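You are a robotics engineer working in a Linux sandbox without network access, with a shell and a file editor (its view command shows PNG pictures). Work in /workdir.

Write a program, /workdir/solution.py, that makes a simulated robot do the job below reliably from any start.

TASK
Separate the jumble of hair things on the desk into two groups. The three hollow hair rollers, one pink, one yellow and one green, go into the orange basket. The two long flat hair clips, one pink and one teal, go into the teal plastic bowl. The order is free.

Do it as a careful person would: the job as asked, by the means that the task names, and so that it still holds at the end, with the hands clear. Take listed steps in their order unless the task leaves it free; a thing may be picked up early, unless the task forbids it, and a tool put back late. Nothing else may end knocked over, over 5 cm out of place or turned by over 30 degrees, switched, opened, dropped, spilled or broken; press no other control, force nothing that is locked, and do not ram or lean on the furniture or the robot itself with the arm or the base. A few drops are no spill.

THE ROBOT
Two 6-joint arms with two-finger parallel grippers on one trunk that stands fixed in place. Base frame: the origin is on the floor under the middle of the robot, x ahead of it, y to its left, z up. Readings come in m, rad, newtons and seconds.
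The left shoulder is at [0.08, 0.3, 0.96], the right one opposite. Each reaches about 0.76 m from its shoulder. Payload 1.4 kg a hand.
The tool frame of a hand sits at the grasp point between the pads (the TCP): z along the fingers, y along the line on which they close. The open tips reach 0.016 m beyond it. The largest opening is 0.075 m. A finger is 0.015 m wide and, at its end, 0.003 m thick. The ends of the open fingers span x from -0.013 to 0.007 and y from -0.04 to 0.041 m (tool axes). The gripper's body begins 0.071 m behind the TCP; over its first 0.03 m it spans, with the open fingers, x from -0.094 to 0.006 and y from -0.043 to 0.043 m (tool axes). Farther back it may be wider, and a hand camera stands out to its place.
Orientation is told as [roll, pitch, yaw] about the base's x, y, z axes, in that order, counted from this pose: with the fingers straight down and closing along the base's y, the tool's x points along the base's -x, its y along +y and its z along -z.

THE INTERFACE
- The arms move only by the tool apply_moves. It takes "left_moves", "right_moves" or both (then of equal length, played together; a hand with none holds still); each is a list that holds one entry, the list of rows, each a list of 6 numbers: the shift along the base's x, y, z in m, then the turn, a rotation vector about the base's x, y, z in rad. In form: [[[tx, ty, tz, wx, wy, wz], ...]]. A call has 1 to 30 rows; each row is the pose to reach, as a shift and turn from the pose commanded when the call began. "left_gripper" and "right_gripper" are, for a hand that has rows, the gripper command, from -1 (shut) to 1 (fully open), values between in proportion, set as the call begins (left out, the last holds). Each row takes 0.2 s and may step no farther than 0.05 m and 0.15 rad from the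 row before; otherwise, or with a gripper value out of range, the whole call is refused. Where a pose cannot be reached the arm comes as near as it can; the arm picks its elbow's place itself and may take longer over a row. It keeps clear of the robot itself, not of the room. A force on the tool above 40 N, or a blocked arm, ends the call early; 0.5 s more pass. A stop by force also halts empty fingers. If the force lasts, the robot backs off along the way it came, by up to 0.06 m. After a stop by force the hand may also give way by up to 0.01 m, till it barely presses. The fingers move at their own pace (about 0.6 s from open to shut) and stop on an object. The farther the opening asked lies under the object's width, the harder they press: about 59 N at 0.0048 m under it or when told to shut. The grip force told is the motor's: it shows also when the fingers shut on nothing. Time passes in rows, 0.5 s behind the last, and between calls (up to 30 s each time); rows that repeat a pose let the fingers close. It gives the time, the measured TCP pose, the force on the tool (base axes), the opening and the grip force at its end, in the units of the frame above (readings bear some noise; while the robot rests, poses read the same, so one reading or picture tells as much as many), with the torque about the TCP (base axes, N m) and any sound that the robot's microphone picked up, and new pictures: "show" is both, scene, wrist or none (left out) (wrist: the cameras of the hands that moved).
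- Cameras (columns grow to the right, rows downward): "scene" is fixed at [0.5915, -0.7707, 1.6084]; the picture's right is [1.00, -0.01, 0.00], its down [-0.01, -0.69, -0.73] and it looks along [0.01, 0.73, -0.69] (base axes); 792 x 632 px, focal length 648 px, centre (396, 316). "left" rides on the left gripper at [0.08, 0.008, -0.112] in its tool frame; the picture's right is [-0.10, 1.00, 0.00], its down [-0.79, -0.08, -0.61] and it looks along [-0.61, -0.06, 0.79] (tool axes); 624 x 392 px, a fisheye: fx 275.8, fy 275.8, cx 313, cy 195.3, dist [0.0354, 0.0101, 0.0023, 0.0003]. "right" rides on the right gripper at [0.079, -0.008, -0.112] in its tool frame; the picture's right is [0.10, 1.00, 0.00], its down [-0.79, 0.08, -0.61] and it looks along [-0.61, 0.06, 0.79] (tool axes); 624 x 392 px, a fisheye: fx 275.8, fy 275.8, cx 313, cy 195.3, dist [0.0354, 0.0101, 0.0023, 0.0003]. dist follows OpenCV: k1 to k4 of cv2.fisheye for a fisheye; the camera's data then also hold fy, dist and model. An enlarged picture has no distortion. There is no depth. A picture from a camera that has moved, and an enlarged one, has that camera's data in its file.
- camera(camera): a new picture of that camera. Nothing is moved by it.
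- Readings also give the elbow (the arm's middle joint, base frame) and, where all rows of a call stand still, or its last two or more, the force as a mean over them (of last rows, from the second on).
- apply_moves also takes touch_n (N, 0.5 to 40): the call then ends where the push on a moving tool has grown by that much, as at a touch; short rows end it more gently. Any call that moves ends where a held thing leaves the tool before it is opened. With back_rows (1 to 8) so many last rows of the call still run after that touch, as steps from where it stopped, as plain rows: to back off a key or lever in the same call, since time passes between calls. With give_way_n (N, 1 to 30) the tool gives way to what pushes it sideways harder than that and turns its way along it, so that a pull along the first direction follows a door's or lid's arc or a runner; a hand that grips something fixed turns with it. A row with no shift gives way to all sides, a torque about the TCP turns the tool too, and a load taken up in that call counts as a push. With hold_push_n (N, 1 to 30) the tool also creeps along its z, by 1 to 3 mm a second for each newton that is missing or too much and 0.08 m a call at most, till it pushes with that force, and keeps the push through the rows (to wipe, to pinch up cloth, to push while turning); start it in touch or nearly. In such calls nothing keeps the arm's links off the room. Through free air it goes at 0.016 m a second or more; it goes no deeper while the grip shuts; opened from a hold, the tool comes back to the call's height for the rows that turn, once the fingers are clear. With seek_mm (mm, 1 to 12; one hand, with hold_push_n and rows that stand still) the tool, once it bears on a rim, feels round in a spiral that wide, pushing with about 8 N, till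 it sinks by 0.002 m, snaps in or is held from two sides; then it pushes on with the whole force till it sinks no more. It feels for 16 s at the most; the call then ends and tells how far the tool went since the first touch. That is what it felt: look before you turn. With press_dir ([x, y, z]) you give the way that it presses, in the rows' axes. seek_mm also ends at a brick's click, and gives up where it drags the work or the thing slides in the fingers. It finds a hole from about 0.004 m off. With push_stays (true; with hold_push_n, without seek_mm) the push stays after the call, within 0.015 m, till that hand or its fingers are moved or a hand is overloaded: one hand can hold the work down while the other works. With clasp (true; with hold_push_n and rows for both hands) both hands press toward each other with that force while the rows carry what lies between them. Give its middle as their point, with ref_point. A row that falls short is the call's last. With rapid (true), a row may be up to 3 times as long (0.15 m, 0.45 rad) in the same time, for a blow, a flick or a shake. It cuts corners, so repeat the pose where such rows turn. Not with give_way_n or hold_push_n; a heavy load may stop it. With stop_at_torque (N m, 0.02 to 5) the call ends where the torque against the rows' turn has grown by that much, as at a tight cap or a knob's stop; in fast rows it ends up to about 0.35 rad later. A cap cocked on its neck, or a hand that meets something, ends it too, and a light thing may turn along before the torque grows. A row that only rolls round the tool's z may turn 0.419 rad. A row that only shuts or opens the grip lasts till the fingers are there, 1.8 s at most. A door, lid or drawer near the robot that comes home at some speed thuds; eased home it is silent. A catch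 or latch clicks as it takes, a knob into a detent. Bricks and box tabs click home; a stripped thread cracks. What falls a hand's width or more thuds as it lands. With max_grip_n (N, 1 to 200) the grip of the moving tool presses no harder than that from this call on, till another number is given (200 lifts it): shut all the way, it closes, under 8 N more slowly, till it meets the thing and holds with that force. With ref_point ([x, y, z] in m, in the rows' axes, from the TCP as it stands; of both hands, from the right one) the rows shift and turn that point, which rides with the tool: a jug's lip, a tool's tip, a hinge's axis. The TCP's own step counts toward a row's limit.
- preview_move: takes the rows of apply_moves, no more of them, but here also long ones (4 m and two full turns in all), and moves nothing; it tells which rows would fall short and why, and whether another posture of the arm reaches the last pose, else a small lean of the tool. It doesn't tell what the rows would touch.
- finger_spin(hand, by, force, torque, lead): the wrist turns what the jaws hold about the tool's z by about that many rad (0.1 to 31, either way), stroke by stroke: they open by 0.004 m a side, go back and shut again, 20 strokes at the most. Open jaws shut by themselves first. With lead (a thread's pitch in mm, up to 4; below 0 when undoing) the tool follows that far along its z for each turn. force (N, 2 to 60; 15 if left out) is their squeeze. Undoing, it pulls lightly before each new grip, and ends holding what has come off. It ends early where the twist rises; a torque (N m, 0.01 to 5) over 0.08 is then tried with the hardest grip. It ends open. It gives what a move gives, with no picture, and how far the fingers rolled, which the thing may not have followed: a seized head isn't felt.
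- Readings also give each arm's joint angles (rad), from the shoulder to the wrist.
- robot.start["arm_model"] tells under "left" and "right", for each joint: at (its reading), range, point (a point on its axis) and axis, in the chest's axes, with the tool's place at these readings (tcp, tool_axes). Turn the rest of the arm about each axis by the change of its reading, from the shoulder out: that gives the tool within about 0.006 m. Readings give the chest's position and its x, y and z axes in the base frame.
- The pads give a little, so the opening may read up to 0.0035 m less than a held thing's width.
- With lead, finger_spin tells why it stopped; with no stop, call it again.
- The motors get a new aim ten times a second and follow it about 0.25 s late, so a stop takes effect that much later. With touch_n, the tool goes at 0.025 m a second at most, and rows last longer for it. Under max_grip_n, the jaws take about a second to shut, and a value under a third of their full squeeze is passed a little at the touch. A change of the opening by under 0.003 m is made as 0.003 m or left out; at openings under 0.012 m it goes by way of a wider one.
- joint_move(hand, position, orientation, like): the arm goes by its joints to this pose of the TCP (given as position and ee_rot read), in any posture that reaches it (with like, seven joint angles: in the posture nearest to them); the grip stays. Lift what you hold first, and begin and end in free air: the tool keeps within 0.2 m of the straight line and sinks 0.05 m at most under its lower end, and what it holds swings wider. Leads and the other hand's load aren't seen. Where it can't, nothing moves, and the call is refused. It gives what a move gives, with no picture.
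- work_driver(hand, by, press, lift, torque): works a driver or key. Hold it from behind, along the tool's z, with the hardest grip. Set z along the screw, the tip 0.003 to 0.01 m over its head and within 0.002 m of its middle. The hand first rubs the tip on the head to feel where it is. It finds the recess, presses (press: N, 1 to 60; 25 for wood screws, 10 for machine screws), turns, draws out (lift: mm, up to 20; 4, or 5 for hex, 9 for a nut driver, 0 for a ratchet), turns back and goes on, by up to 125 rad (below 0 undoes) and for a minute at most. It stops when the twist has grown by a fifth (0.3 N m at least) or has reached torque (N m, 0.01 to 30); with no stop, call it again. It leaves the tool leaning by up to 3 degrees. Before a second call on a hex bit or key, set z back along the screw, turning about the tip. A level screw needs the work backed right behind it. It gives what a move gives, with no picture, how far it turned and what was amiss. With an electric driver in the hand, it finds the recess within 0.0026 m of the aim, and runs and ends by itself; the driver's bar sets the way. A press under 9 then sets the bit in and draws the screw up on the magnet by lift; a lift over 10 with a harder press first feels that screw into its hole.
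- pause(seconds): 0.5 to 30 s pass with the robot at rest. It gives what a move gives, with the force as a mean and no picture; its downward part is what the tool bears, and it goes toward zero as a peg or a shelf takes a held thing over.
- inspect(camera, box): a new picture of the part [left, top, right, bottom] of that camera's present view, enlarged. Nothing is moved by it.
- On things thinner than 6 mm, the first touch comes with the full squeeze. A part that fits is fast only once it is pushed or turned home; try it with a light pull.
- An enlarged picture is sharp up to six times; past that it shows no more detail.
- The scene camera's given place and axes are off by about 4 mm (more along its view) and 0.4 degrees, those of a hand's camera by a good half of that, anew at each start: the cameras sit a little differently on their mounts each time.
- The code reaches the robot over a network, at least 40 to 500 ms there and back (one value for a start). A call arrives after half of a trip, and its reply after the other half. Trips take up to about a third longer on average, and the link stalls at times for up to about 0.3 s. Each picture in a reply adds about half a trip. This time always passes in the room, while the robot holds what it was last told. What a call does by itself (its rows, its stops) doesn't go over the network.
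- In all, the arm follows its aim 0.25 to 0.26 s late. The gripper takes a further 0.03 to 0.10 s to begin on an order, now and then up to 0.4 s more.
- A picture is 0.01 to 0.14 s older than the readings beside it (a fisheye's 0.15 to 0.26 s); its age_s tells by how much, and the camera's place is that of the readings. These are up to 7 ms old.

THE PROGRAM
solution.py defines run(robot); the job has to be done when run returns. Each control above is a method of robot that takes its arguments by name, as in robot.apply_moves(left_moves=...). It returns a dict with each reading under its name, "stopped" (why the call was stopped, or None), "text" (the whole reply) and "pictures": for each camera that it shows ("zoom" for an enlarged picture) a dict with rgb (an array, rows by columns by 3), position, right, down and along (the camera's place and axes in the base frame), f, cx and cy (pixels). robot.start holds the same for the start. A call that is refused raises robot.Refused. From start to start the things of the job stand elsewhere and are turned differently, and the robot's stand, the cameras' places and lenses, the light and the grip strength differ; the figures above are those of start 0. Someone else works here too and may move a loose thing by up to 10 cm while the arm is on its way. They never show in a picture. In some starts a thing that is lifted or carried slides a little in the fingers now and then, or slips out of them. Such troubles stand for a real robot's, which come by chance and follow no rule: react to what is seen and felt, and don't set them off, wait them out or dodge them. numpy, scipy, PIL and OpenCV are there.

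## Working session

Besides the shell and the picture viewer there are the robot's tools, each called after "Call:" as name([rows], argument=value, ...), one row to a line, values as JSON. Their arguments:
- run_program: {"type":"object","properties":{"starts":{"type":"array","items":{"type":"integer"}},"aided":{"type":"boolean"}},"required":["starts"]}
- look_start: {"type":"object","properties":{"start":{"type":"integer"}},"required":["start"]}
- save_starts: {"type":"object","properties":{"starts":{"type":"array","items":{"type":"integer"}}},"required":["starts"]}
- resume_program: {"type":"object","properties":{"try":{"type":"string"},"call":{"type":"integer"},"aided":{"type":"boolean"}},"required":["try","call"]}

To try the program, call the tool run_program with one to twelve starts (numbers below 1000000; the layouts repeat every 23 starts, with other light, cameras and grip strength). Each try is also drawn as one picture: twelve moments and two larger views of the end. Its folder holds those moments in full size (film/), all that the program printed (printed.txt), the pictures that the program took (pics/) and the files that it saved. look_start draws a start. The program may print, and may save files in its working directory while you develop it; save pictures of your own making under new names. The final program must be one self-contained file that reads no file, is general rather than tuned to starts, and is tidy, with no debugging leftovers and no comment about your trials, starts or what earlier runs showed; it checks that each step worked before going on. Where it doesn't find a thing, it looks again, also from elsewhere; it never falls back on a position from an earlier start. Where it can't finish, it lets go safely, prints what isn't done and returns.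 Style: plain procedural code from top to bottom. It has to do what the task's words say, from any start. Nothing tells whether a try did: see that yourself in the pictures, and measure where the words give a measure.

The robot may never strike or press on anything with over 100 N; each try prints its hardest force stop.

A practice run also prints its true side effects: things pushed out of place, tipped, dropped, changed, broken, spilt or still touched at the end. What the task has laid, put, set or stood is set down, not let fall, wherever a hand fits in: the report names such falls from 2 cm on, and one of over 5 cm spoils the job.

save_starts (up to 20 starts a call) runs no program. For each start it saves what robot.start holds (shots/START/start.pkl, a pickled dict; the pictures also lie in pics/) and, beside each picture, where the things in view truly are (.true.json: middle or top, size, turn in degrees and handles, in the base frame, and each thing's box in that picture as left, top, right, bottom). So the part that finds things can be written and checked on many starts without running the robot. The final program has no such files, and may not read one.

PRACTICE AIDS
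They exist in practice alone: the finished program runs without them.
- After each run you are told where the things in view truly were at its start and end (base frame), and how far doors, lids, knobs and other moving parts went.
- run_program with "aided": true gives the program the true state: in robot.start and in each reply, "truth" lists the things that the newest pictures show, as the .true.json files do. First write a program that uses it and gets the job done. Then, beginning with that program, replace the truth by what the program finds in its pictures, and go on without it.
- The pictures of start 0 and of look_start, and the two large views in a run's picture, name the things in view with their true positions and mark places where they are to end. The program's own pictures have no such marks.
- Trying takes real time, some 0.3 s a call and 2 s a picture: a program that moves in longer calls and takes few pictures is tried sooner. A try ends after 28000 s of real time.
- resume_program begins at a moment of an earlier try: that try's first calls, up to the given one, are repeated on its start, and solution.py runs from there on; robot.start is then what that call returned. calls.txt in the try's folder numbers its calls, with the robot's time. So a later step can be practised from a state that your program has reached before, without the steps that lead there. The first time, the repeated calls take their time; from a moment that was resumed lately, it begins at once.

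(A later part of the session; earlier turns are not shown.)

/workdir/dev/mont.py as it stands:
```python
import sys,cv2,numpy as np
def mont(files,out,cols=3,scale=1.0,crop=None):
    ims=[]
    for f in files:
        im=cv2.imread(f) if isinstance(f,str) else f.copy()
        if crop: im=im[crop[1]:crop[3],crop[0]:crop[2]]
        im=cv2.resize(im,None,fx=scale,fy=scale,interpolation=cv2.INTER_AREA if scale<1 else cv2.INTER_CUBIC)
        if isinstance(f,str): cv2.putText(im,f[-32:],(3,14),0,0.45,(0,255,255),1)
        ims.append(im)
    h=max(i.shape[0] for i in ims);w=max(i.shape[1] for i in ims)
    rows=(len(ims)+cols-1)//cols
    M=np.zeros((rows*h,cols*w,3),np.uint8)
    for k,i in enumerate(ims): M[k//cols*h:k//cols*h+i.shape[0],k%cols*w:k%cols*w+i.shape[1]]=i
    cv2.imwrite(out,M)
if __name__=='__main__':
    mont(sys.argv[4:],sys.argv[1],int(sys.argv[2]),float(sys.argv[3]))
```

View /workdir/dev/m1.png

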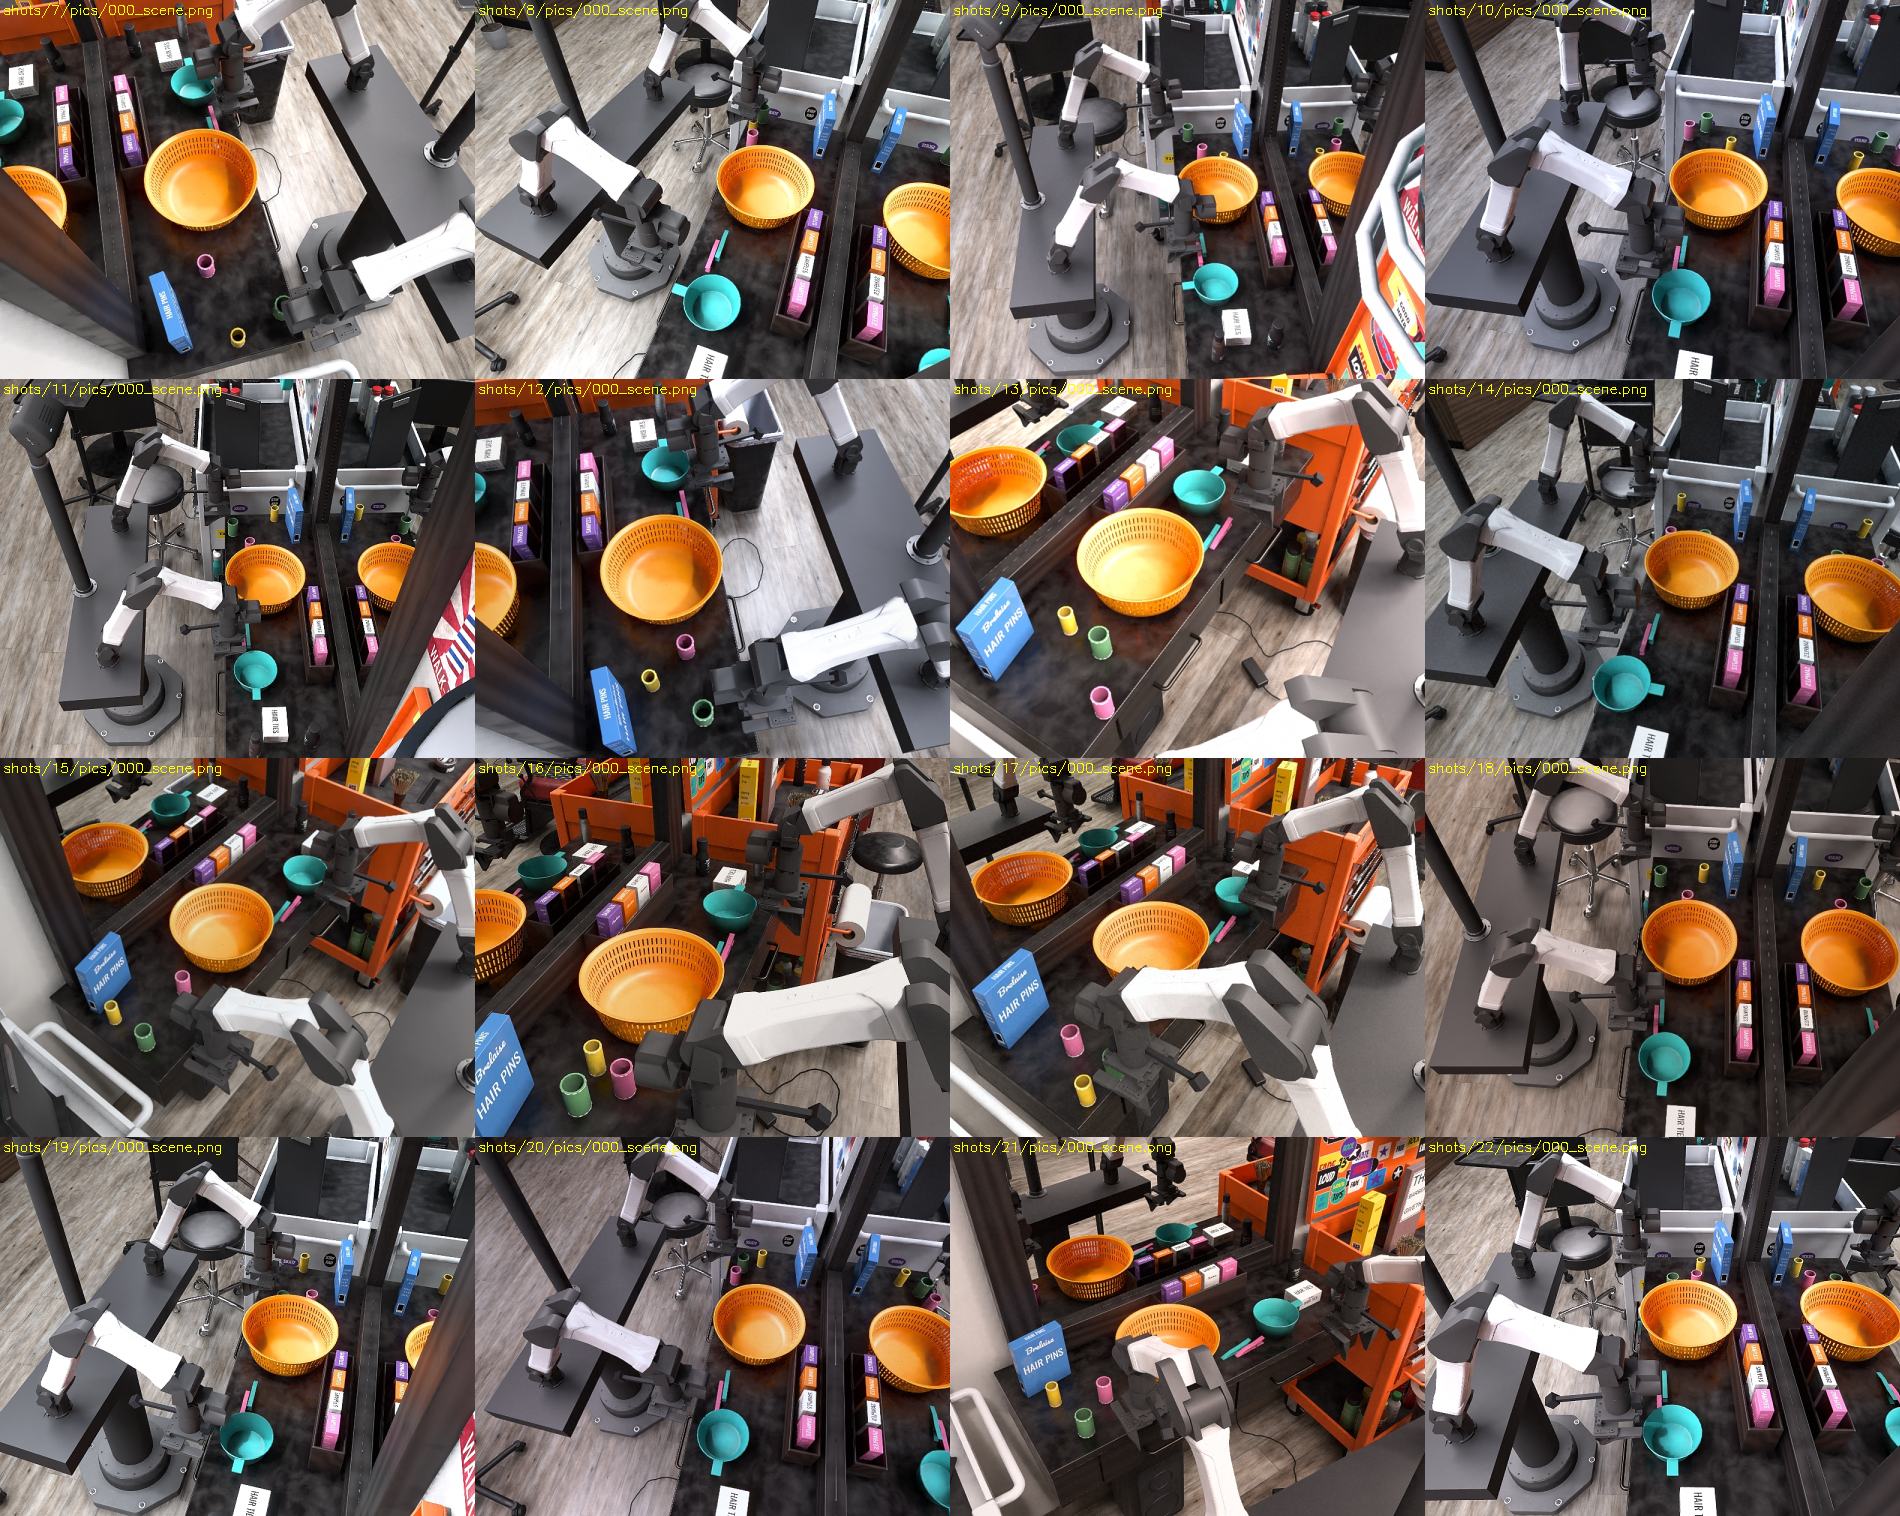

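```bash
cd /workdir; cat > dev/tr.py <<'E'
import json,numpy as np,pickle
def things(s):
    seen=set(); out=[]
    for c in ['scene','left','right']:
        for t in json.load(open(f'/workdir/shots/{s}/pics/000_{c}.true.json'))['things']:
            k=(t['name'],tuple(t['centre']))
            if k in seen: continue
            seen.add(k); out.append(t)
    return out
def start(s): return pickle.load(open(f'/workdir/shots/{s}/start.pkl','rb'))
E
python3 - <<'E'
import sys; sys.path.insert(0,'dev')
from tr import *
names={}
for s in range(40):
    out=things(s)
    g=lambda n:[t for t in out if t['name']==n]
    B=g('roller basket')[0]
    th=np.radians(B['yaw']+90)
    a=np.array([np.cos(th),np.sin(th)]); b=np.array([-a[1],a[0]])
    o=np.array(B['centre'][:2])
    f=lambda t:'(%d %d)'%(1000*(np.array(t['centre'][:2])-o)@a,1000*(np.array(t['centre'][:2])-o)@b)
    for t in out: names.setdefault(t['name'],(f(t),t.get('size'),t.get('foot_top_z')))
    if s<27: print(s,o,'%.0f'%np.degrees(th),'bowl',*[f(t)+str(t['yaw']) for t in g('tint bowl')],'C',*[f(t) for t in g('sectioning clip')],'R',*[f(t) for t in g('hair roller')],'pins',*[f(t) for t in g('hair pins box')], B['foot_top_z'][0])
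for k,v in names.items(): print(k,v)
for s in range(0,40,3):
    d=start(s); print(s,d['left_position'],d['right_position'],d['chest position'],d['pictures']['scene']['f'],d['pictures']['left']['f'],d['pictures']['scene']['rgb'].shape)
E
```

```text
0 [ 0.678 -0.011] 3 bowl (-32 -364)-178.0 C (-76 -220) (-62 -182) R (-57 240) (2 313) (17 238) pins (122 300) 0.843
1 [ 0.609 -0.011] -5 bowl (17 -336)-96.0 C (-77 -220) (-63 -182) R (-122 268) (-59 273) (12 261) pins 0.843
2 [ 0.589 -0.016] -2 bowl (-45 -355)-92.0 C (-77 -219) (-63 -182) R (40 172) (-91 249) (-96 389) pins (125 300) 0.843
3 [ 0.604 -0.009] 2 bowl (-45 -355)-88.0 C (-77 -219) (-63 -181) R (12 172) (-10 269) (-77 384) pins (125 299) 0.843
4 [0.622 0.04 ] 3 bowl (-44 -356)-87.0 C (-76 -220) (-62 -181) R (-126 272) (-33 356) (46 322) pins 0.843
5 [ 0.619 -0.03 ] 4 bowl (-43 -355)-86.0 C (-76 -220) (-62 -182) R (-80 210) (-110 282) (-38 295) pins (124 301) 0.843
6 [ 0.635 -0.072] -5 bowl (-42 -357)-95.0 C (-74 -221) (-61 -183) R (-96 186) (-3 199) (44 353) pins 0.843
7 [ 0.594 -0.08 ] -3 bowl (-46 -355)-93.0 C (-77 -219) (-63 -181) R (37 199) (-104 333) (6 368) pins 0.843
8 [0.614 0.012] 7 bowl (-46 -359)-174.0 C (-77 -220) (-63 -181) R (-90 221) (-88 367) (-105 282) pins (124 300) 0.843
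9 [ 0.59  -0.085] -4 bowl (-57 -368)-179.0 C (-76 -219) (-63 -181) R (-31 244) (-78 372) (44 194) pins 0.843
10 [ 0.607 -0.042] -4 bowl (-42 -355)-94.0 C (-75 -220) (-62 -182) R (-125 307) (-71 368) (23 245) pins 0.843
11 [ 0.584 -0.063] -4 bowl (-44 -355)-94.0 C (-76 -220) (-62 -182) R (-44 194) (-106 297) (58 371) pins (125 299) 0.843
12 [ 0.6   -0.021] 0 bowl (-45 -356)-90.0 C (-76 -220) (-62 -182) R (-25 174) (-38 317) (58 234) pins (126 300) 0.843
13 [0.598 0.003] -5 bowl (27 -307)-98.0 C (-78 -219) (-64 -181) R (-115 297) (-31 196) (59 188) pins 0.843
14 [ 0.634 -0.058] -6 bowl (-75 -374)-5.0 C (-78 -219) (-64 -181) R (-96 171) (17 180) (-101 377) pins 0.843
15 [ 0.655 -0.022] -5 bowl (-42 -356)-95.0 C (-75 -220) (-61 -183) R (-18 180) (-50 350) (56 349) pins 0.843
16 [0.641 0.031] -4 bowl (-45 -356)-94.0 C (-76 -219) (-62 -181) R (-31 193) (23 246) (34 171) pins 0.843
17 [ 0.604 -0.004] -5 bowl (-46 -356)-95.0 C (-78 -219) (-63 -182) R (-12 284) (-119 278) (-112 351) pins 0.843
18 [ 0.603 -0.086] -4 bowl (-47 -356)-94.0 C (-78 -220) (-64 -181) R (-11 190) (-102 286) (38 310) pins 0.843
19 [0.581 0.094] 4 bowl (-44 -356)-86.0 C (-76 -220) (-62 -183) R (39 202) (-47 175) (-10 388) pins (124 300) 0.843
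20 [ 0.615 -0.008] 3 bowl (-46 -356)-87.0 C (-78 -220) (-63 -182) R (-100 222) (-84 289) (-19 323) pins (126 298) 0.843
21 [0.629 0.148] 6 bowl (-47 -354)-84.0 C (-78 -219) (-64 -181) R (-10 198) (-76 285) (49 309) pins (126 299) 0.843
22 [0.607 0.011] -1 bowl (-47 -354)-91.0 C (-78 -219) (-64 -181) R (40 223) (-38 205) (59 298) pins (126 299) 0.843
23 [ 0.678 -0.011] 3 bowl (-32 -364)-178.0 C (-76 -220) (-62 -182) R (-57 240) (2 313) (17 238) pins (122 300) 0.843
24 [ 0.609 -0.011] -5 bowl (17 -336)-96.0 C (-77 -220) (-63 -182) R (-122 268) (-59 273) (12 261) pins 0.843
25 [ 0.589 -0.016] -2 bowl (-45 -355)-92.0 C (-77 -219) (-63 -182) R (40 172) (-91 249) (-96 389) pins (125 300) 0.843
26 [ 0.604 -0.009] 2 bowl (-45 -355)-88.0 C (-77 -219) (-63 -181) R (12 172) (-10 269) (-77 384) pins (125 299) 0.843
hair roller ('(-57 240)', [0.036, 0.036, 0.063], [0.843, 0.906])
roller basket ('(0 0)', [0.27, 0.263, 0.107], [0.843, 0.95])
sectioning clip ('(-76 -220)', [0.1, 0.013, 0.009], [0.843, 0.852])
tint bowl ('(-32 -364)', [0.164, 0.129, 0.059], [0.843, 0.902])
sectioning clip jaw ('(-77 -227)', None, None)
second station desk right drawer ('(-19 -337)', None, None)
second station desk left drawer ('(-21 87)', None, None)
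hair ties box ('(6 -500)', [0.09, 0.07, 0.04], [0.843, 0.883])
balayage board ('(-73 660)', [0.2, 0.12, 0.36], [0.877, 1.237])
hair oil bottle ('(-53 -579)', [0.032, 0.032, 0.13], [0.843, 0.973])
hair pins box ('(122 300)', [0.13, 0.03, 0.17], [0.843, 1.013])
white cart top right drawer ('(-106 700)', None, None)
samples box ('(150 -308)', [0.055, 0.03, 0.13], [0.849, 0.979])
sample box ('(149 -209)', [0.3, 0.075, 0.1], [0.843, 0.943])
hair gel bottle ('(104 -550)', [0.04, 0.04, 0.11], [0.843, 0.953])
neck duster ('(-120 -798)', [0.068, 0.065, 0.141], [0.877, 1.018])
0 [0.3937, 0.2996, 0.8889] [0.3975, -0.3025, 0.8842] [0.0002, 0.0001, 0.96] 648.2 275.8 (632, 792, 3)
3 [0.3944, 0.2997, 0.8872] [0.398, -0.3015, 0.8847] [0.0002, 0.0001, 0.96] 732.1 275.8 (632, 792, 3)
6 [0.3969, 0.2979, 0.8853] [0.3966, -0.3004, 0.8844] [-0.0001, 0.0002, 0.9601] 551.6 275.8 (632, 792, 3)
9 [0.3952, 0.3028, 0.8913] [0.3985, -0.3013, 0.8841] [0.0001, -0.0, 0.96] 868.2 275.8 (632, 792, 3)
12 [0.3988, 0.297, 0.8851] [0.3996, -0.3005, 0.8848] [0.0001, 0.0001, 0.96] 714.1 275.8 (632, 792, 3)
15 [0.3974, 0.3011, 0.8864] [0.399, -0.3003, 0.8859] [0.0001, -0.0, 0.96] 868.2 275.8 (632, 792, 3)
18 [0.3978, 0.2999, 0.8846] [0.3969, -0.3004, 0.8843] [0.0001, -0.0001, 0.9599] 802.4 275.8 (632, 792, 3)
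21 [0.3972, 0.3032, 0.8858] [0.3973, -0.2998, 0.884] [0.0, 0.0001, 0.9601] 868.2 275.8 (632, 792, 3)
24 [0.2615, 0.4727, 0.8848] [0.3969, -0.2969, 0.8843] [0.0, -0.0001, 0.96] 868.2 275.8 (632, 792, 3)
27 [0.2424, 0.4918, 0.8841] [0.397, -0.3005, 0.8846] [-0.0, -0.0, 0.96] 833.6 275.8 (632, 792, 3)
30 [0.397, 0.3004, 0.8855] [0.3979, -0.2997, 0.8843] [0.0001, 0.0, 0.96] 608.8 275.8 (632, 792, 3)
33 [0.3957, 0.3008, 0.8939] [0.3975, -0.301, 0.8847] [0.0001, 0.0, 0.9601] 623.4 275.8 (632, 792, 3)
36 [0.2626, 0.4735, 0.8845] [0.3979, -0.2973, 0.8839] [-0.0001, 0.0001, 0.96] 851.9 275.8 (632, 792, 3)
39 [0.3983, 0.3007, 0.8864] [0.3977, -0.3, 0.8854] [-0.0, -0.0, 0.9601] 868.2 275.8 (632, 792, 3)
```

```bash
cd /workdir; cat > solution.py <<'E'
import numpy as np, pickle, os
from scipy.spatial.transform import Rotation as Rot
R0=np.diag([-1.,1,-1])
def proj(c,P):
    d=np.asarray(P)-c['position']
    return np.array([c['cx']+c['f']*(d@c['right'])/(d@c['along']),c['cy']+c['f']*(d@c['down'])/(d@c['along'])])
def run(robot):
    print(os.getcwd(), os.listdir('.'), os.path.exists('/workdir/dev'))
    s=robot.start
    c=s['pictures']['scene']
    def zoom(P,r):
        u=proj(c,P); h=c['f']*r/((np.array(P)-c['position'])@c['along'])
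        z=robot.inspect(camera='scene',box=[int(max(0,u[0]-h)),int(max(0,u[1]-h)),int(min(792,u[0]+h)),int(min(632,u[1]+h))])
        print({k:(v if k!='rgb' else v.shape) for k,v in z['pictures']['zoom'].items()}, list(z.keys()), z['text'])
    for t in s['truth']:
        if t['name'] in ('sectioning clip',): zoom(t['centre'],0.08)
        if t['name'] in ('tint bowl',): zoom(t['centre'],0.1)
        if t['name'] in ('roller basket',): zoom(t['centre'],0.16)
        if t['name'] in ('hair roller',): zoom(t['centre'],0.07)
    zoom(np.array(s['right_position'])+[0,0,0.1],0.17)
    r=robot.apply_moves(right_moves=[[[-0.005*k,0,0.004*k,0,0,-0.14*k] for k in range(1,12)]],show='wrist')
    print(r['text']); print(r.keys())
    zoom(np.array(r['right_position'])+[0,0,0.1],0.17)
    r=robot.apply_moves(right_moves=[[[0,0,0,0,0,0]]*3],right_gripper=0,show='wrist')
    print(r['text'])
    r=robot.apply_moves(right_moves=[[[0,0,0,0,0,0]]*3],right_gripper=-1,show='wrist')
    print(r['text'])
    zoom(np.array(r['right_position'])+[0,0,0.1],0.17)
    r=robot.apply_moves(right_moves=[[[0,0,0,0,0,0.14*k] for k in range(1,12)]])
    r=robot.apply_moves(right_moves=[[[0,0,0.015*k,-0.1*k,0,0] for k in range(1,10)]])
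    print(r['text'])
    zoom(np.array(r['right_position'])+[0,0.06,0.06],0.17)
    r=robot.apply_moves(right_moves=[[[0,0,0,0,0,0]]*3],right_gripper=1,show='wrist')
    zoom(np.array(r['right_position'])+[0,0.06,0.06],0.17)
    ax=Rot.from_rotvec([-0.9,0,0]).apply([0,0,1])
    r=robot.apply_moves(right_moves=[[[0,0,0,*(ax*k*0.1428)] for k in range(1,12)]])
    print(r['text'])
    zoom(np.array(r['right_position'])+[0,0.06,0.06],0.17)
    r=robot.apply_moves(right_moves=[[[0,0,0,0,0,0]]*3],right_gripper=-1)
    zoom(np.array(r['right_position'])+[0,0.06,0.06],0.17)
    z=robot.inspect(camera='right',box=[200,100,420,300])
    print({k:(v if k!='rgb' else v.shape) for k,v in z['pictures']['zoom'].items()}, z['text'])
    print(robot.preview_move(left_moves=[[[0.1,0,0.05,0,0,0],[0.2,0,0.05,0,0,0],[0.3,0,0.05,0,0,0]]]))
E
```

```text
(no output)
```

Call:
run_program(starts=[0], aided=true)

```text
start 0: the program ran to its end; ended at 18 s after 24 calls; force stops 0; side effects: none; picture: runs/003_start0/film.png
truly, at the start (base frame, m): hair roller middle [0.608, 0.226, 0.874], turned -90.0 degrees; roller basket middle [0.678, -0.011, 0.897], turned -87.0 degrees; hair roller middle [0.664, 0.302, 0.874], turned 70.0 degrees; hair roller middle [0.683, 0.228, 0.874], turned 99.0 degrees; sectioning clip middle [0.613, -0.235, 0.847], turned -84.0 degrees; tint bowl middle [0.665, -0.377, 0.872], turned -178.0 degrees; sectioning clip middle [0.625, -0.197, 0.847], turned -85.0 degrees; sectioning clip jaw middle [0.613, -0.242, 0.854], turned to -0.0 degrees (shut 0.0, open 24.0); sectioning clip jaw middle [0.625, -0.203, 0.854], turned to -0.0 degrees (shut 0.0, open 24.0); second station desk right drawer middle [0.676, -0.349, 0.735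], slid to 0.0 (shut 0.0, open 0.25); second station desk left drawer middle [0.652, 0.075, 0.735], slid to 0.0 (shut 0.0, open 0.25); hair ties box middle [0.711, -0.51, 0.863], turned -87.0 degrees; balayage board middle [0.57, 0.645, 1.057], turned -25.0 degrees; hair oil bottle middle [0.655, -0.593, 0.908], turned -87.0 degrees; hair pins box middle [0.785, 0.296, 0.928], turned -79.0 degrees; white cart top right drawer middle [0.535, 0.683, 0.786], slid to 0.0 (shut 0.0, open 0.304)
truly, at the end (base frame, m): hair roller middle [0.608, 0.226, 0.874], turned -90.0 degrees; roller basket middle [0.678, -0.011, 0.897], turned -87.0 degrees; hair roller middle [0.664, 0.302, 0.874], turned 70.0 degrees; hair roller middle [0.683, 0.228, 0.874], turned 99.0 degrees; sectioning clip middle [0.613, -0.235, 0.847], turned -84.0 degrees; tint bowl middle [0.665, -0.377, 0.872], turned -178.0 degrees; sectioning clip middle [0.625, -0.197, 0.847], turned -85.0 degrees; sectioning clip jaw middle [0.613, -0.242, 0.854], turned to -0.0 degrees (shut 0.0, open 24.0); sectioning clip jaw middle [0.625, -0.203, 0.854], turned to -0.0 degrees (shut 0.0, open 24.0); second station desk left drawer middle [0.652, 0.075, 0.735], slid to 0.0 (shut 0.0, open 0.25); balayage board middle [0.57, 0.645, 1.057], turned -25.0 degrees; hair pins box middle [0.785, 0.296, 0.928], turned -79.0 degrees; white cart top right drawer middle [0.535, 0.683, 0.786], slid to 0.0 (shut 0.0, open 0.304); second station desk right drawer middle [0.676, -0.349, 0.735], slid to 0.0 (shut 0.0, open 0.25); hair oil bottle middle [0.655, -0.593, 0.908], turned -87.0 degrees; hair ties box middle [0.711, -0.51, 0.863], turned -87.0 degrees
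truly, parts that move: sectioning clip jaw turns from 0 (shut) to 24 (open) degrees: -0 at the start, -0 to -0 on the way, -0 at the end; sectioning clip jaw turns from 0 (shut) to 24 (open) degrees: -0 at the start, -0 to -0 on the way, -0 at the end; second station desk right drawer slides from 0 (shut) to 250 (open) mm: 0 at the start, 0 to 0 on the way, 0 at the end; second station desk left drawer slides from 0 (shut) to 250 (open) mm: 0 at the start, 0 to 0 on the way, 0 at the end; white cart top right drawer slides from 0 (shut) to 304 (open) mm: 0 at the start, 0 to 0 on the way, 0 at the end
 [0.036, 0.036, 0.063], 'yaw': -90.0, 'tilt': 0, 'foot_top_z': [0.843, 0.906]}, {'name': 'roller basket', 'centre': [0.678, -0.011, 0.897], 'size': [0.27, 0.263, 0.107], 'yaw': -87.0, 'tilt': 0, 'foot_top_z': [0.843, 0.95]}, {'name': 'hair roller', 'centre': [0.664, 0.302, 0.874], 'size': [0.04, 0.04, 0.063], 'yaw': 70.0, 'tilt': 0, 'foot_top_z': [0.843, 0.906]}, {'name': 'hair roller', 'centre': [0.683, 0.228, 0.874], 'size': [0.03, 0.03, 0.063], 'yaw': 99.0, 'tilt': 0, 'foot_top_z': [0.843, 0.906]}, {'name': 'sectioning clip', 'centre': [0.613, -0.235, 0.847], 'size': [0.1, 0.013, 0.009], 'yaw': -84.0, 'tilt': 0, 'foot_top_z': [0.843, 0.852]}, {'name': 'tint bowl', 'centre': [0.665, -0.377, 0.872], 'size': [0.164, 0.129, 0.059], 'yaw': -178.0, 'tilt': 0, 'foot_top_z': [0.843, 0.902]}, {'name': 'sectioning clip', 'centre': [0.625, -0.197, 0.847], 'size': [0.1, 0.013, 0.009], 'yaw': -85.0, 'tilt': 0, 'foot_top_z': [0.843, 0.852]}, {'name': 'sectioning clip jaw', 'centre': [0.613, -0.242, 0.854], 'moves': 'turns', 'axis': [1.0, 0.1, 0.0], 'pivot': [0.615, -0.255, 0.849], 'now': -0.0, 'shut_open': [0.0, 24.0]}, {'name': 'sectioning clip jaw', 'centre': [0.625, -0.203, 0.854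], 'moves': 'turns', 'axis': [1.0, 0.09, 0.0], 'pivot': [0.627, -0.216, 0.849], 'now': -0.0, 'shut_open': [0.0, 24.0]}, {'name': 'second station desk left drawer', 'centre': [0.652, 0.075, 0.735], 'handles': [[0.508, 0.067, 0.751]], 'moves': 'slides', 'axis': [-1.0, -0.06, 0.0], 'now': 0.0, 'shut_open': [0.0, 0.25]}, {'name': 'balayage board', 'centre': [0.57, 0.645, 1.057], 'size': [0.2, 0.12, 0.36], 'yaw': -25.0, 'tilt': 0, 'foot_top_z': [0.877, 1.237]}, {'name': 'hair pins box', 'centre': [0.785, 0.296, 0.928], 'size': [0.13, 0.03, 0.17], 'yaw': -79.0, 'tilt': 0, 'foot_top_z': [0.843, 1.013]}, {'name': 'white cart top right drawer', 'centre': [0.535, 0.683, 0.786], 'handles': [[0.356, 0.673, 0.851]], 'moves': 'slides', 'axis': [-1.0, -0.06, 0.0], 'now': 0.0, 'shut_open': [0.0, 0.304]}, {'name': 'second station desk right drawer', 'centre': [0.676, -0.349, 0.735], 'handles': [[0.532, -0.357, 0.751]], 'moves': 'slides', 'axis': [-1.0, -0.06, 0.0], 'now': 0.0, 'shut_open': [0.0, 0.25]}, {'name': 'hair oil bottle', 'centre': [0.655, -0.593, 0.908], 'size': [0.032, 0.032, 0.13], 'yaw': -87.0, 'tilt': 0, 'foot_top_z': [0.843, 0.973]}, {'name': 'hair ties box', 'centre': [0.711, -0.51, 0.863], 'size': [0.09, 0.07, 0.04], 'yaw': -87.0, 'tilt': 0, 'foot_top_z': [0.843, 0.883]}], 'pictures': {}}
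```

```bash
cd /workdir; ls runs/003_start0 runs/003_start0/pics | tr '\n' ' '; cut -c1-700 runs/003_start0/printed.txt | grep -v -e chest -e moment -e elbow| head -c 7000; cat runs/003_start0/calls.txt | cut -c1-150 | head -30
```

```text
runs/003_start0: calls.txt film film.png pics printed.txt solution.py  runs/003_start0/pics: 000_left.json 000_left.png 000_right.json 000_right.png 000_scene.json 000_scene.png 001_zoom.json 001_zoom.png 002_zoom.json 002_zoom.png 003_zoom.json 003_zoom.png 004_zoom.json 004_zoom.png 005_zoom.json 005_zoom.png 006_zoom.json 006_zoom.png 007_zoom.json 007_zoom.png 008_zoom.json 008_zoom.png 009_right.json 009_right.png 010_zoom.json 010_zoom.png 011_right.json 011_right.png 013_right.json 013_right.png 014_zoom.json 014_zoom.png 018_zoom.json 018_zoom.png 019_right.json 019_right.png 020_zoom.json 020_zoom.png 022_zoom.json 022_zoom.png 025_zoom.json 025_zoom.png 026_zoom.json 026_zoom.png /workdir/runs/003_start0 ['.link', 'solution.py', 'printed.txt', 'pics'] True
{'position': array([ 0.5915, -0.7707,  1.6084]), 'right': array([ 0.9999, -0.0138,  0.    ]), 'down': array([-0.0095, -0.6877, -0.726 ]), 'along': array([ 0.01  ,  0.7259, -0.6877]), 'f': 5535.9, 'cx': 387.5, 'cy': 1007.8, 'age_s': 0.119, 'rgb': (632, 792, 3)} ['stopped', 'text', '8.54 times; it has an f, cx and cy of its own', 'truth', 'pictures'] 8.54 times; it has an f, cx and cy of its own
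{'position': array([ 0.5915, -0.7707,  1.6084]), 'right': array([ 0.9999, -0.0138,  0.    ]), 'down': array([-0.0095, -0.6877, -0.726 ]), 'along': array([ 0.01  ,  0.7259, -0.6877]), 'f': 2058.6, 'cx': 248.3, 'cy': 330.3, 'age_s': 0.132, 'rgb': (632, 792, 3)} ['stopped', 'text', '3.18 times; it has an f, cx and cy of its own', 'truth', 'pictures'] 3.18 times; it has an f, cx and cy of its own
{'position': array([ 0.5915, -0.7707,  1.6084]), 'right': array([ 0.9999, -0.0138,  0.    ]), 'down': array([-0.0095, -0.6877, -0.726 ]), 'along': array([ 0.01  ,  0.7259, -0.6877]), 'f': 5852.3, 'cx': 138.7, 'cy': 1255.0, 'age_s': 0.131, 'rgb': (632, 792, 3)} ['stopped', 'text', '9.03 times; it has an f, cx and cy of its own', 'truth', 'pictures'] 9.03 times; it has an f, cx and cy of its own
{'position': array([ 0.5915, -0.7707,  1.6084]), 'right': array([ 0.9999, -0.0138,  0.    ]), 'down': array([-0.0095, -0.6877, -0.726 ]), 'along': array([ 0.01  ,  0.7259, -0.6877]), 'f': 5535.9, 'cx': 50.1, 'cy': 1016.3, 'age_s': 0.111, 'rgb': (632, 792, 3)} ['stopped', 'text', '8.54 times; it has an f, cx and cy of its own', 'truth', 'pictures'] 8.54 times; it has an f, cx and cy of its own
{'position': array([ 0.5915, -0.7707,  1.6084]), 'right': array([ 0.9999, -0.0138,  0.    ]), 'down': array([-0.0095, -0.6877, -0.726 ]), 'along': array([ 0.01  ,  0.7259, -0.6877]), 'f': 3593.5, 'cx': 343.3, 'cy': -404.7, 'age_s': 0.134, 'rgb': (632, 792, 3)} ['stopped', 'text', '5.54 times; it has an f, cx and cy of its own', 'truth', 'pictures'] 5.54 times; it has an f, cx and cy of its own
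{'position': array([ 0.5915, -0.7707,  1.6084]), 'right': array([ 0.9999, -0.0138,  0.    ]), 'down': array([-0.0095, -0.6877, -0.726 ]), 'along': array([ 0.01  ,  0.7259, -0.6877]), 'f': 2513.2, 'cx': 182.7, 'cy': -515.7, 'age_s': 0.134, 'rgb': (632, 792, 3)} ['stopped', 'text', '3.88 times; it has an f, cx and cy of its own', 'truth', 'pictures'] 3.88 times; it has an f, cx and cy of its own
{'position': array([ 0.5915, -0.7707,  1.6084]), 'right': array([ 0.9999, -0.0138,  0.    ]), 'down': array([-0.0095, -0.6877, -0.726 ]), 'along': array([ 0.01  ,  0.7259, -0.6877]), 'f': 3724.2, 'cx': 298.3, 'cy': -304.5, 'age_s': 0.123, 'rgb': (632, 792, 3)} ['stopped', 'text', '5.75 times; it has an f, cx and cy of its own', 'truth', 'pictures'] 5.75 times; it has an f, cx and cy of its own
{'position': array([ 0.5915, -0.7707,  1.6084]), 'right': array([ 0.9999, -0.0138,  0.    ]), 'down': array([-0.0095, -0.6877, -0.726 ]), 'along': array([ 0.01  ,  0.7259, -0.6877]), 'f': 1422.4, 'cx': 768.0, 'cy': 70.2, 'age_s': 0.113, 'rgb': (632, 792, 3)} ['stopped', 'text', '2.19 times; it has an f, cx and cy of its own', 'truth', 'pictures'] 2.19 times; it has an f, cx and cy of its own
t: 4.3
left_position: [0.3937, 0.2994, 0.8889]
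left_ee_rot: [0.007, 0.014, -0.01]
left_ft_force: [0.1, 0.7, 0.2]
left_finger_gap: 0.0749
left_gripper_force: 0.1
left_joint angles: [0.005, 0.463, 0.0, 1.62, 1.073, 1.578, -0.005]
right_position: [0.3444, -0.3018, 0.9277]
right_ee_rot: [0.0, -0.004, -1.533]
right_ft_force: [3.9, 0.3, 0.5]
right_finger_gap: 0.0749
right_gripper_force: 0.0
right_joint angles: [-0.157, 0.089, 0.0, 1.943, 1.11, 1.574, 1.375]
right joints allow a turn about the tool's z of: [0.524, -3.665]
{'position': array([ 0.5915, -0.7707,  1.6084]), 'right': array([ 0.9999, -0.0138,  0.    ]), 'down': array([-0.0095, -0.6877, -0.726 ]), 'along': array([ 0.01  ,  0.7259, -0.6877]), 'f': 1370.1, 'cx': 837.0, 'cy': 128.9, 'age_s': 0.111, 'rgb': (632, 792, 3)} ['stopped', 'text', '2.11 times; it has an f, cx and cy of its own', 'truth', 'pictures'] 2.11 times; it has an f, cx and cy of its own
t: 6.0
left_position: [0.3937, 0.2995, 0.8889]
left_ee_rot: [0.007, 0.014, -0.01]
left_ft_force: [-0.6, 0.7, -0.5]
left_mean force: [-0.12, -0.15, -0.09]
left_finger_gap: 0.0749
left_gripper_force: 0.1
left_joint angles: [0.005, 0.463, 0.0, 1.62, 1.073, 1.578, -0.005]
right_position: [0.3437, -0.302, 0.9276]
right_ee_rot: [0.0, -0.004, -1.533]
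right_ft_force: [4.3, 0.8, -0.2]
right_mean force: [3.62, 0.39, 0.61]
right_finger_gap: 0.0378
right_gripper_force: 0.0
right_joint angles: [-0.157, 0.086, 0.0, 1.944, 1.11, 1.574, 1.375]
right joints allow a turn about the tool's z of: [0.524, -3.665]
t: 7.5
left_position: [0.3937, 0.2995, 0.8889]
left_ee_rot: [0.007, 0.014, -0.01]
left_ft_force: [-0.1, -1.0, 0.1]
left_mean force: [0.19, -0.14, 0.07]
left_finger_gap: 0.0749
left_gripper_force: 0.2
left_joint angles: [0.005, 0.463, 0.0, 1.62, 1.073, 1.578, -0.005]
right_position: [0.3437, -0.302, 0.9276]
right_ee_rot: [0.0, -0.004, -1.533]
right_ft_force: [2.6, 0.6, 0.5]
right_mean force: [2.8, 0.41, 0.39]
right_finger_gap: 0.0
right_gripper_force: 45.1
right_joint angles: [-0.157, 0.086, 0.0, 1.944, 1.11, 1.574, 1.375]
right joints allow a turn about the tool's z of: [0.524, -3.665]
{'position': array([ 0.5915, -0.7707,  1.6084]), 'right': array([ 0.9999, -0.0138,  0.    ]), 'down': array([-0.0095, -0.6877, -0.726 ]), 'along': array([ 0.01  ,  0.7259, -0.6877]), 'f': 1370.1, 'cx': 837.0, 'cy': 128.9, 'age_s': 0.118, 'rgb': (632, 792, 3)} ['stopped', 'text', '2.11 times; it has an f, cx and cy of its own', 'truth', 'pictures'] 2.11 times; it has an f, cx and cy of its own
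t: 12.5
left_position: [0.3937, 0.2995, 0.8889]
left_ee_rot: [0.007, 0.014, -0.01]
left_ft_force: [0.0, 0.5, -0.9]
left_finger_gap: 0.0749
left_gripper_force: 0.0
left_joint angles: [0.005, 0.463, 0.0, 1.62, 1.073, 1.578, -0.005]
right_position: [0.3395, -0.305, 1.0111]
right_ee_rot: [-0.553, -0.009, -0.002]
right_ft_force: [-3.4, -1.9, -0.8]
right_finger_gap: 0.0
right_gripper_force: 45.2
right_joint angles: [0.251, 0.274, 0.0, 1.489, 1.524, 2.107, 0.295]
right hand out of reach, approached as far as the arm can: row 6 (row 6: joint 4 at its end (1 is at the shoulder); short by 0.006 m and 0.035 rad)
right joints allow a turn about the tool's z of: [1.745, -2.443]
{'position': array([ 0.5915, -0.7707,  1.6084]), 'right': array([ 0.9999, -0.0138,  0.    ]), 'down': array([-0.0095, -0.6877, -0.726 ]), 'along': array([ 0.01  ,  0.7259, -0.6877]), 'f': 1388.7, 'cx': 848.4, 'cy': 259.2, 'age_s': 0.126, 'rgb': (632, 792, 3)} ['stopped', 'text', '2.14 times; it has an f, cx and cy of its own', 'truth', 'pictures'] 2.14 times; it has an f, cx and cy of its own
{'position': array([ 0.5915, -0.7707,  1.6084]), 'right': array([ 0.9999, -0.0138,  0.    ]), 'down': array([-0.0095, -0.6877, -0.726 ]), 'along': array([ 0.01  ,  0.7259, -0.1 0.1 s inspect
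2 0.3 s inspect
3 0.5 s inspect
4 0.7 s inspect
5 0.8 s inspect
6 1.0 s inspect
7 1.2 s inspect
8 1.4 s inspect
9 4.3 s apply_moves
10 4.5 s inspect
11 6.0 s apply_moves
12 7.5 s apply_moves
13 7.7 s inspect
14 10.7 s apply_moves
15 12.5 s apply_moves
16 12.6 s inspect
17 14.5 s apply_moves
18 14.7 s inspect
19 15.6 s apply_moves
20 15.7 s inspect
21 17.8 s apply_moves
22 17.9 s inspect
23 18.1 s inspect
24 18.3 s preview_move
```

```bash
cd /workdir; python3 dev/mont.py dev/m1.png 3 0.75 runs/003_start0/pics/{001,002,005,006,008,010,018,022,025}_zoom.png;  python3 dev/mont.py dev/m2.png 2 1 runs/003_start0/pics/{009,011,013}_right.png runs/003_start0/pics/026_zoom.png; tail -c 9000 runs/003_start0/printed.txt | tail -3 | cut -c1-900
```

```text
{'position': array([ 0.5915, -0.7707,  1.6084]), 'right': array([ 0.9999, -0.0138,  0.    ]), 'down': array([-0.0095, -0.6877, -0.726 ]), 'along': array([ 0.01  ,  0.7259, -0.6877]), 'f': 1393.4, 'cx': 851.3, 'cy': 258.0, 'age_s': 0.116, 'rgb': (632, 792, 3)} ['stopped', 'text', '2.15 times; it has an f, cx and cy of its own', 'truth', 'pictures'] 2.15 times; it has an f, cx and cy of its own
{'position': array([ 0.2615, -0.2538,  1.1126]), 'right': array([-0.1361,  0.8407, -0.524 ]), 'down': array([0.7848, 0.4143, 0.4609]), 'along': array([ 0.6046, -0.3485, -0.7162]), 'f': 711.5, 'cx': 321.2, 'cy': 297.3, 'age_s': 0.246, 'rgb': (624, 624, 3)} 2.58 times; it has an f, cx and cy of its own
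{'stopped': None, 'text': 'left hand would fall short: row 1, 2, 3 (row 1: joint 4 at its end (1 is at the shoulder); short by 0.009 m and 0.0 rad; no clear posture reaches the last pose from here)', 'left hand would fall short': 'row 1, 2, 3 (row 1: joint 4 at its end (1 is at the shoulder); short by 0.009 m and 0.0 rad; no clear posture reaches the last pose from here)', 'truth': [{'name': 'hair roller', 'centre': [0.608, 0.226, 0.874], 'size': [0.036, 0.036, 0.063], 'yaw': -90.0, 'tilt': 0, 'foot_top_z': [0.843, 0.906]}, {'name': 'roller basket', 'centre': [0.678, -0.011, 0.897], 'size': [0.27, 0.263, 0.107], 'yaw': -87.0, 'tilt': 0, 'foot_top_z': [0.843, 0.95]}, {'name': 'hair roller', 'centre': [0.664, 0.302, 0.874], 'size': [0.04, 0.04, 0.063], 'yaw': 70.0, 'tilt': 0, 'foot_top_z': [0.843, 0.906]}, {'name': 'hair roller', 'centre': [0.683, 0.228, 0.874], 'size': [0.03, 0.03, 0.063]
```

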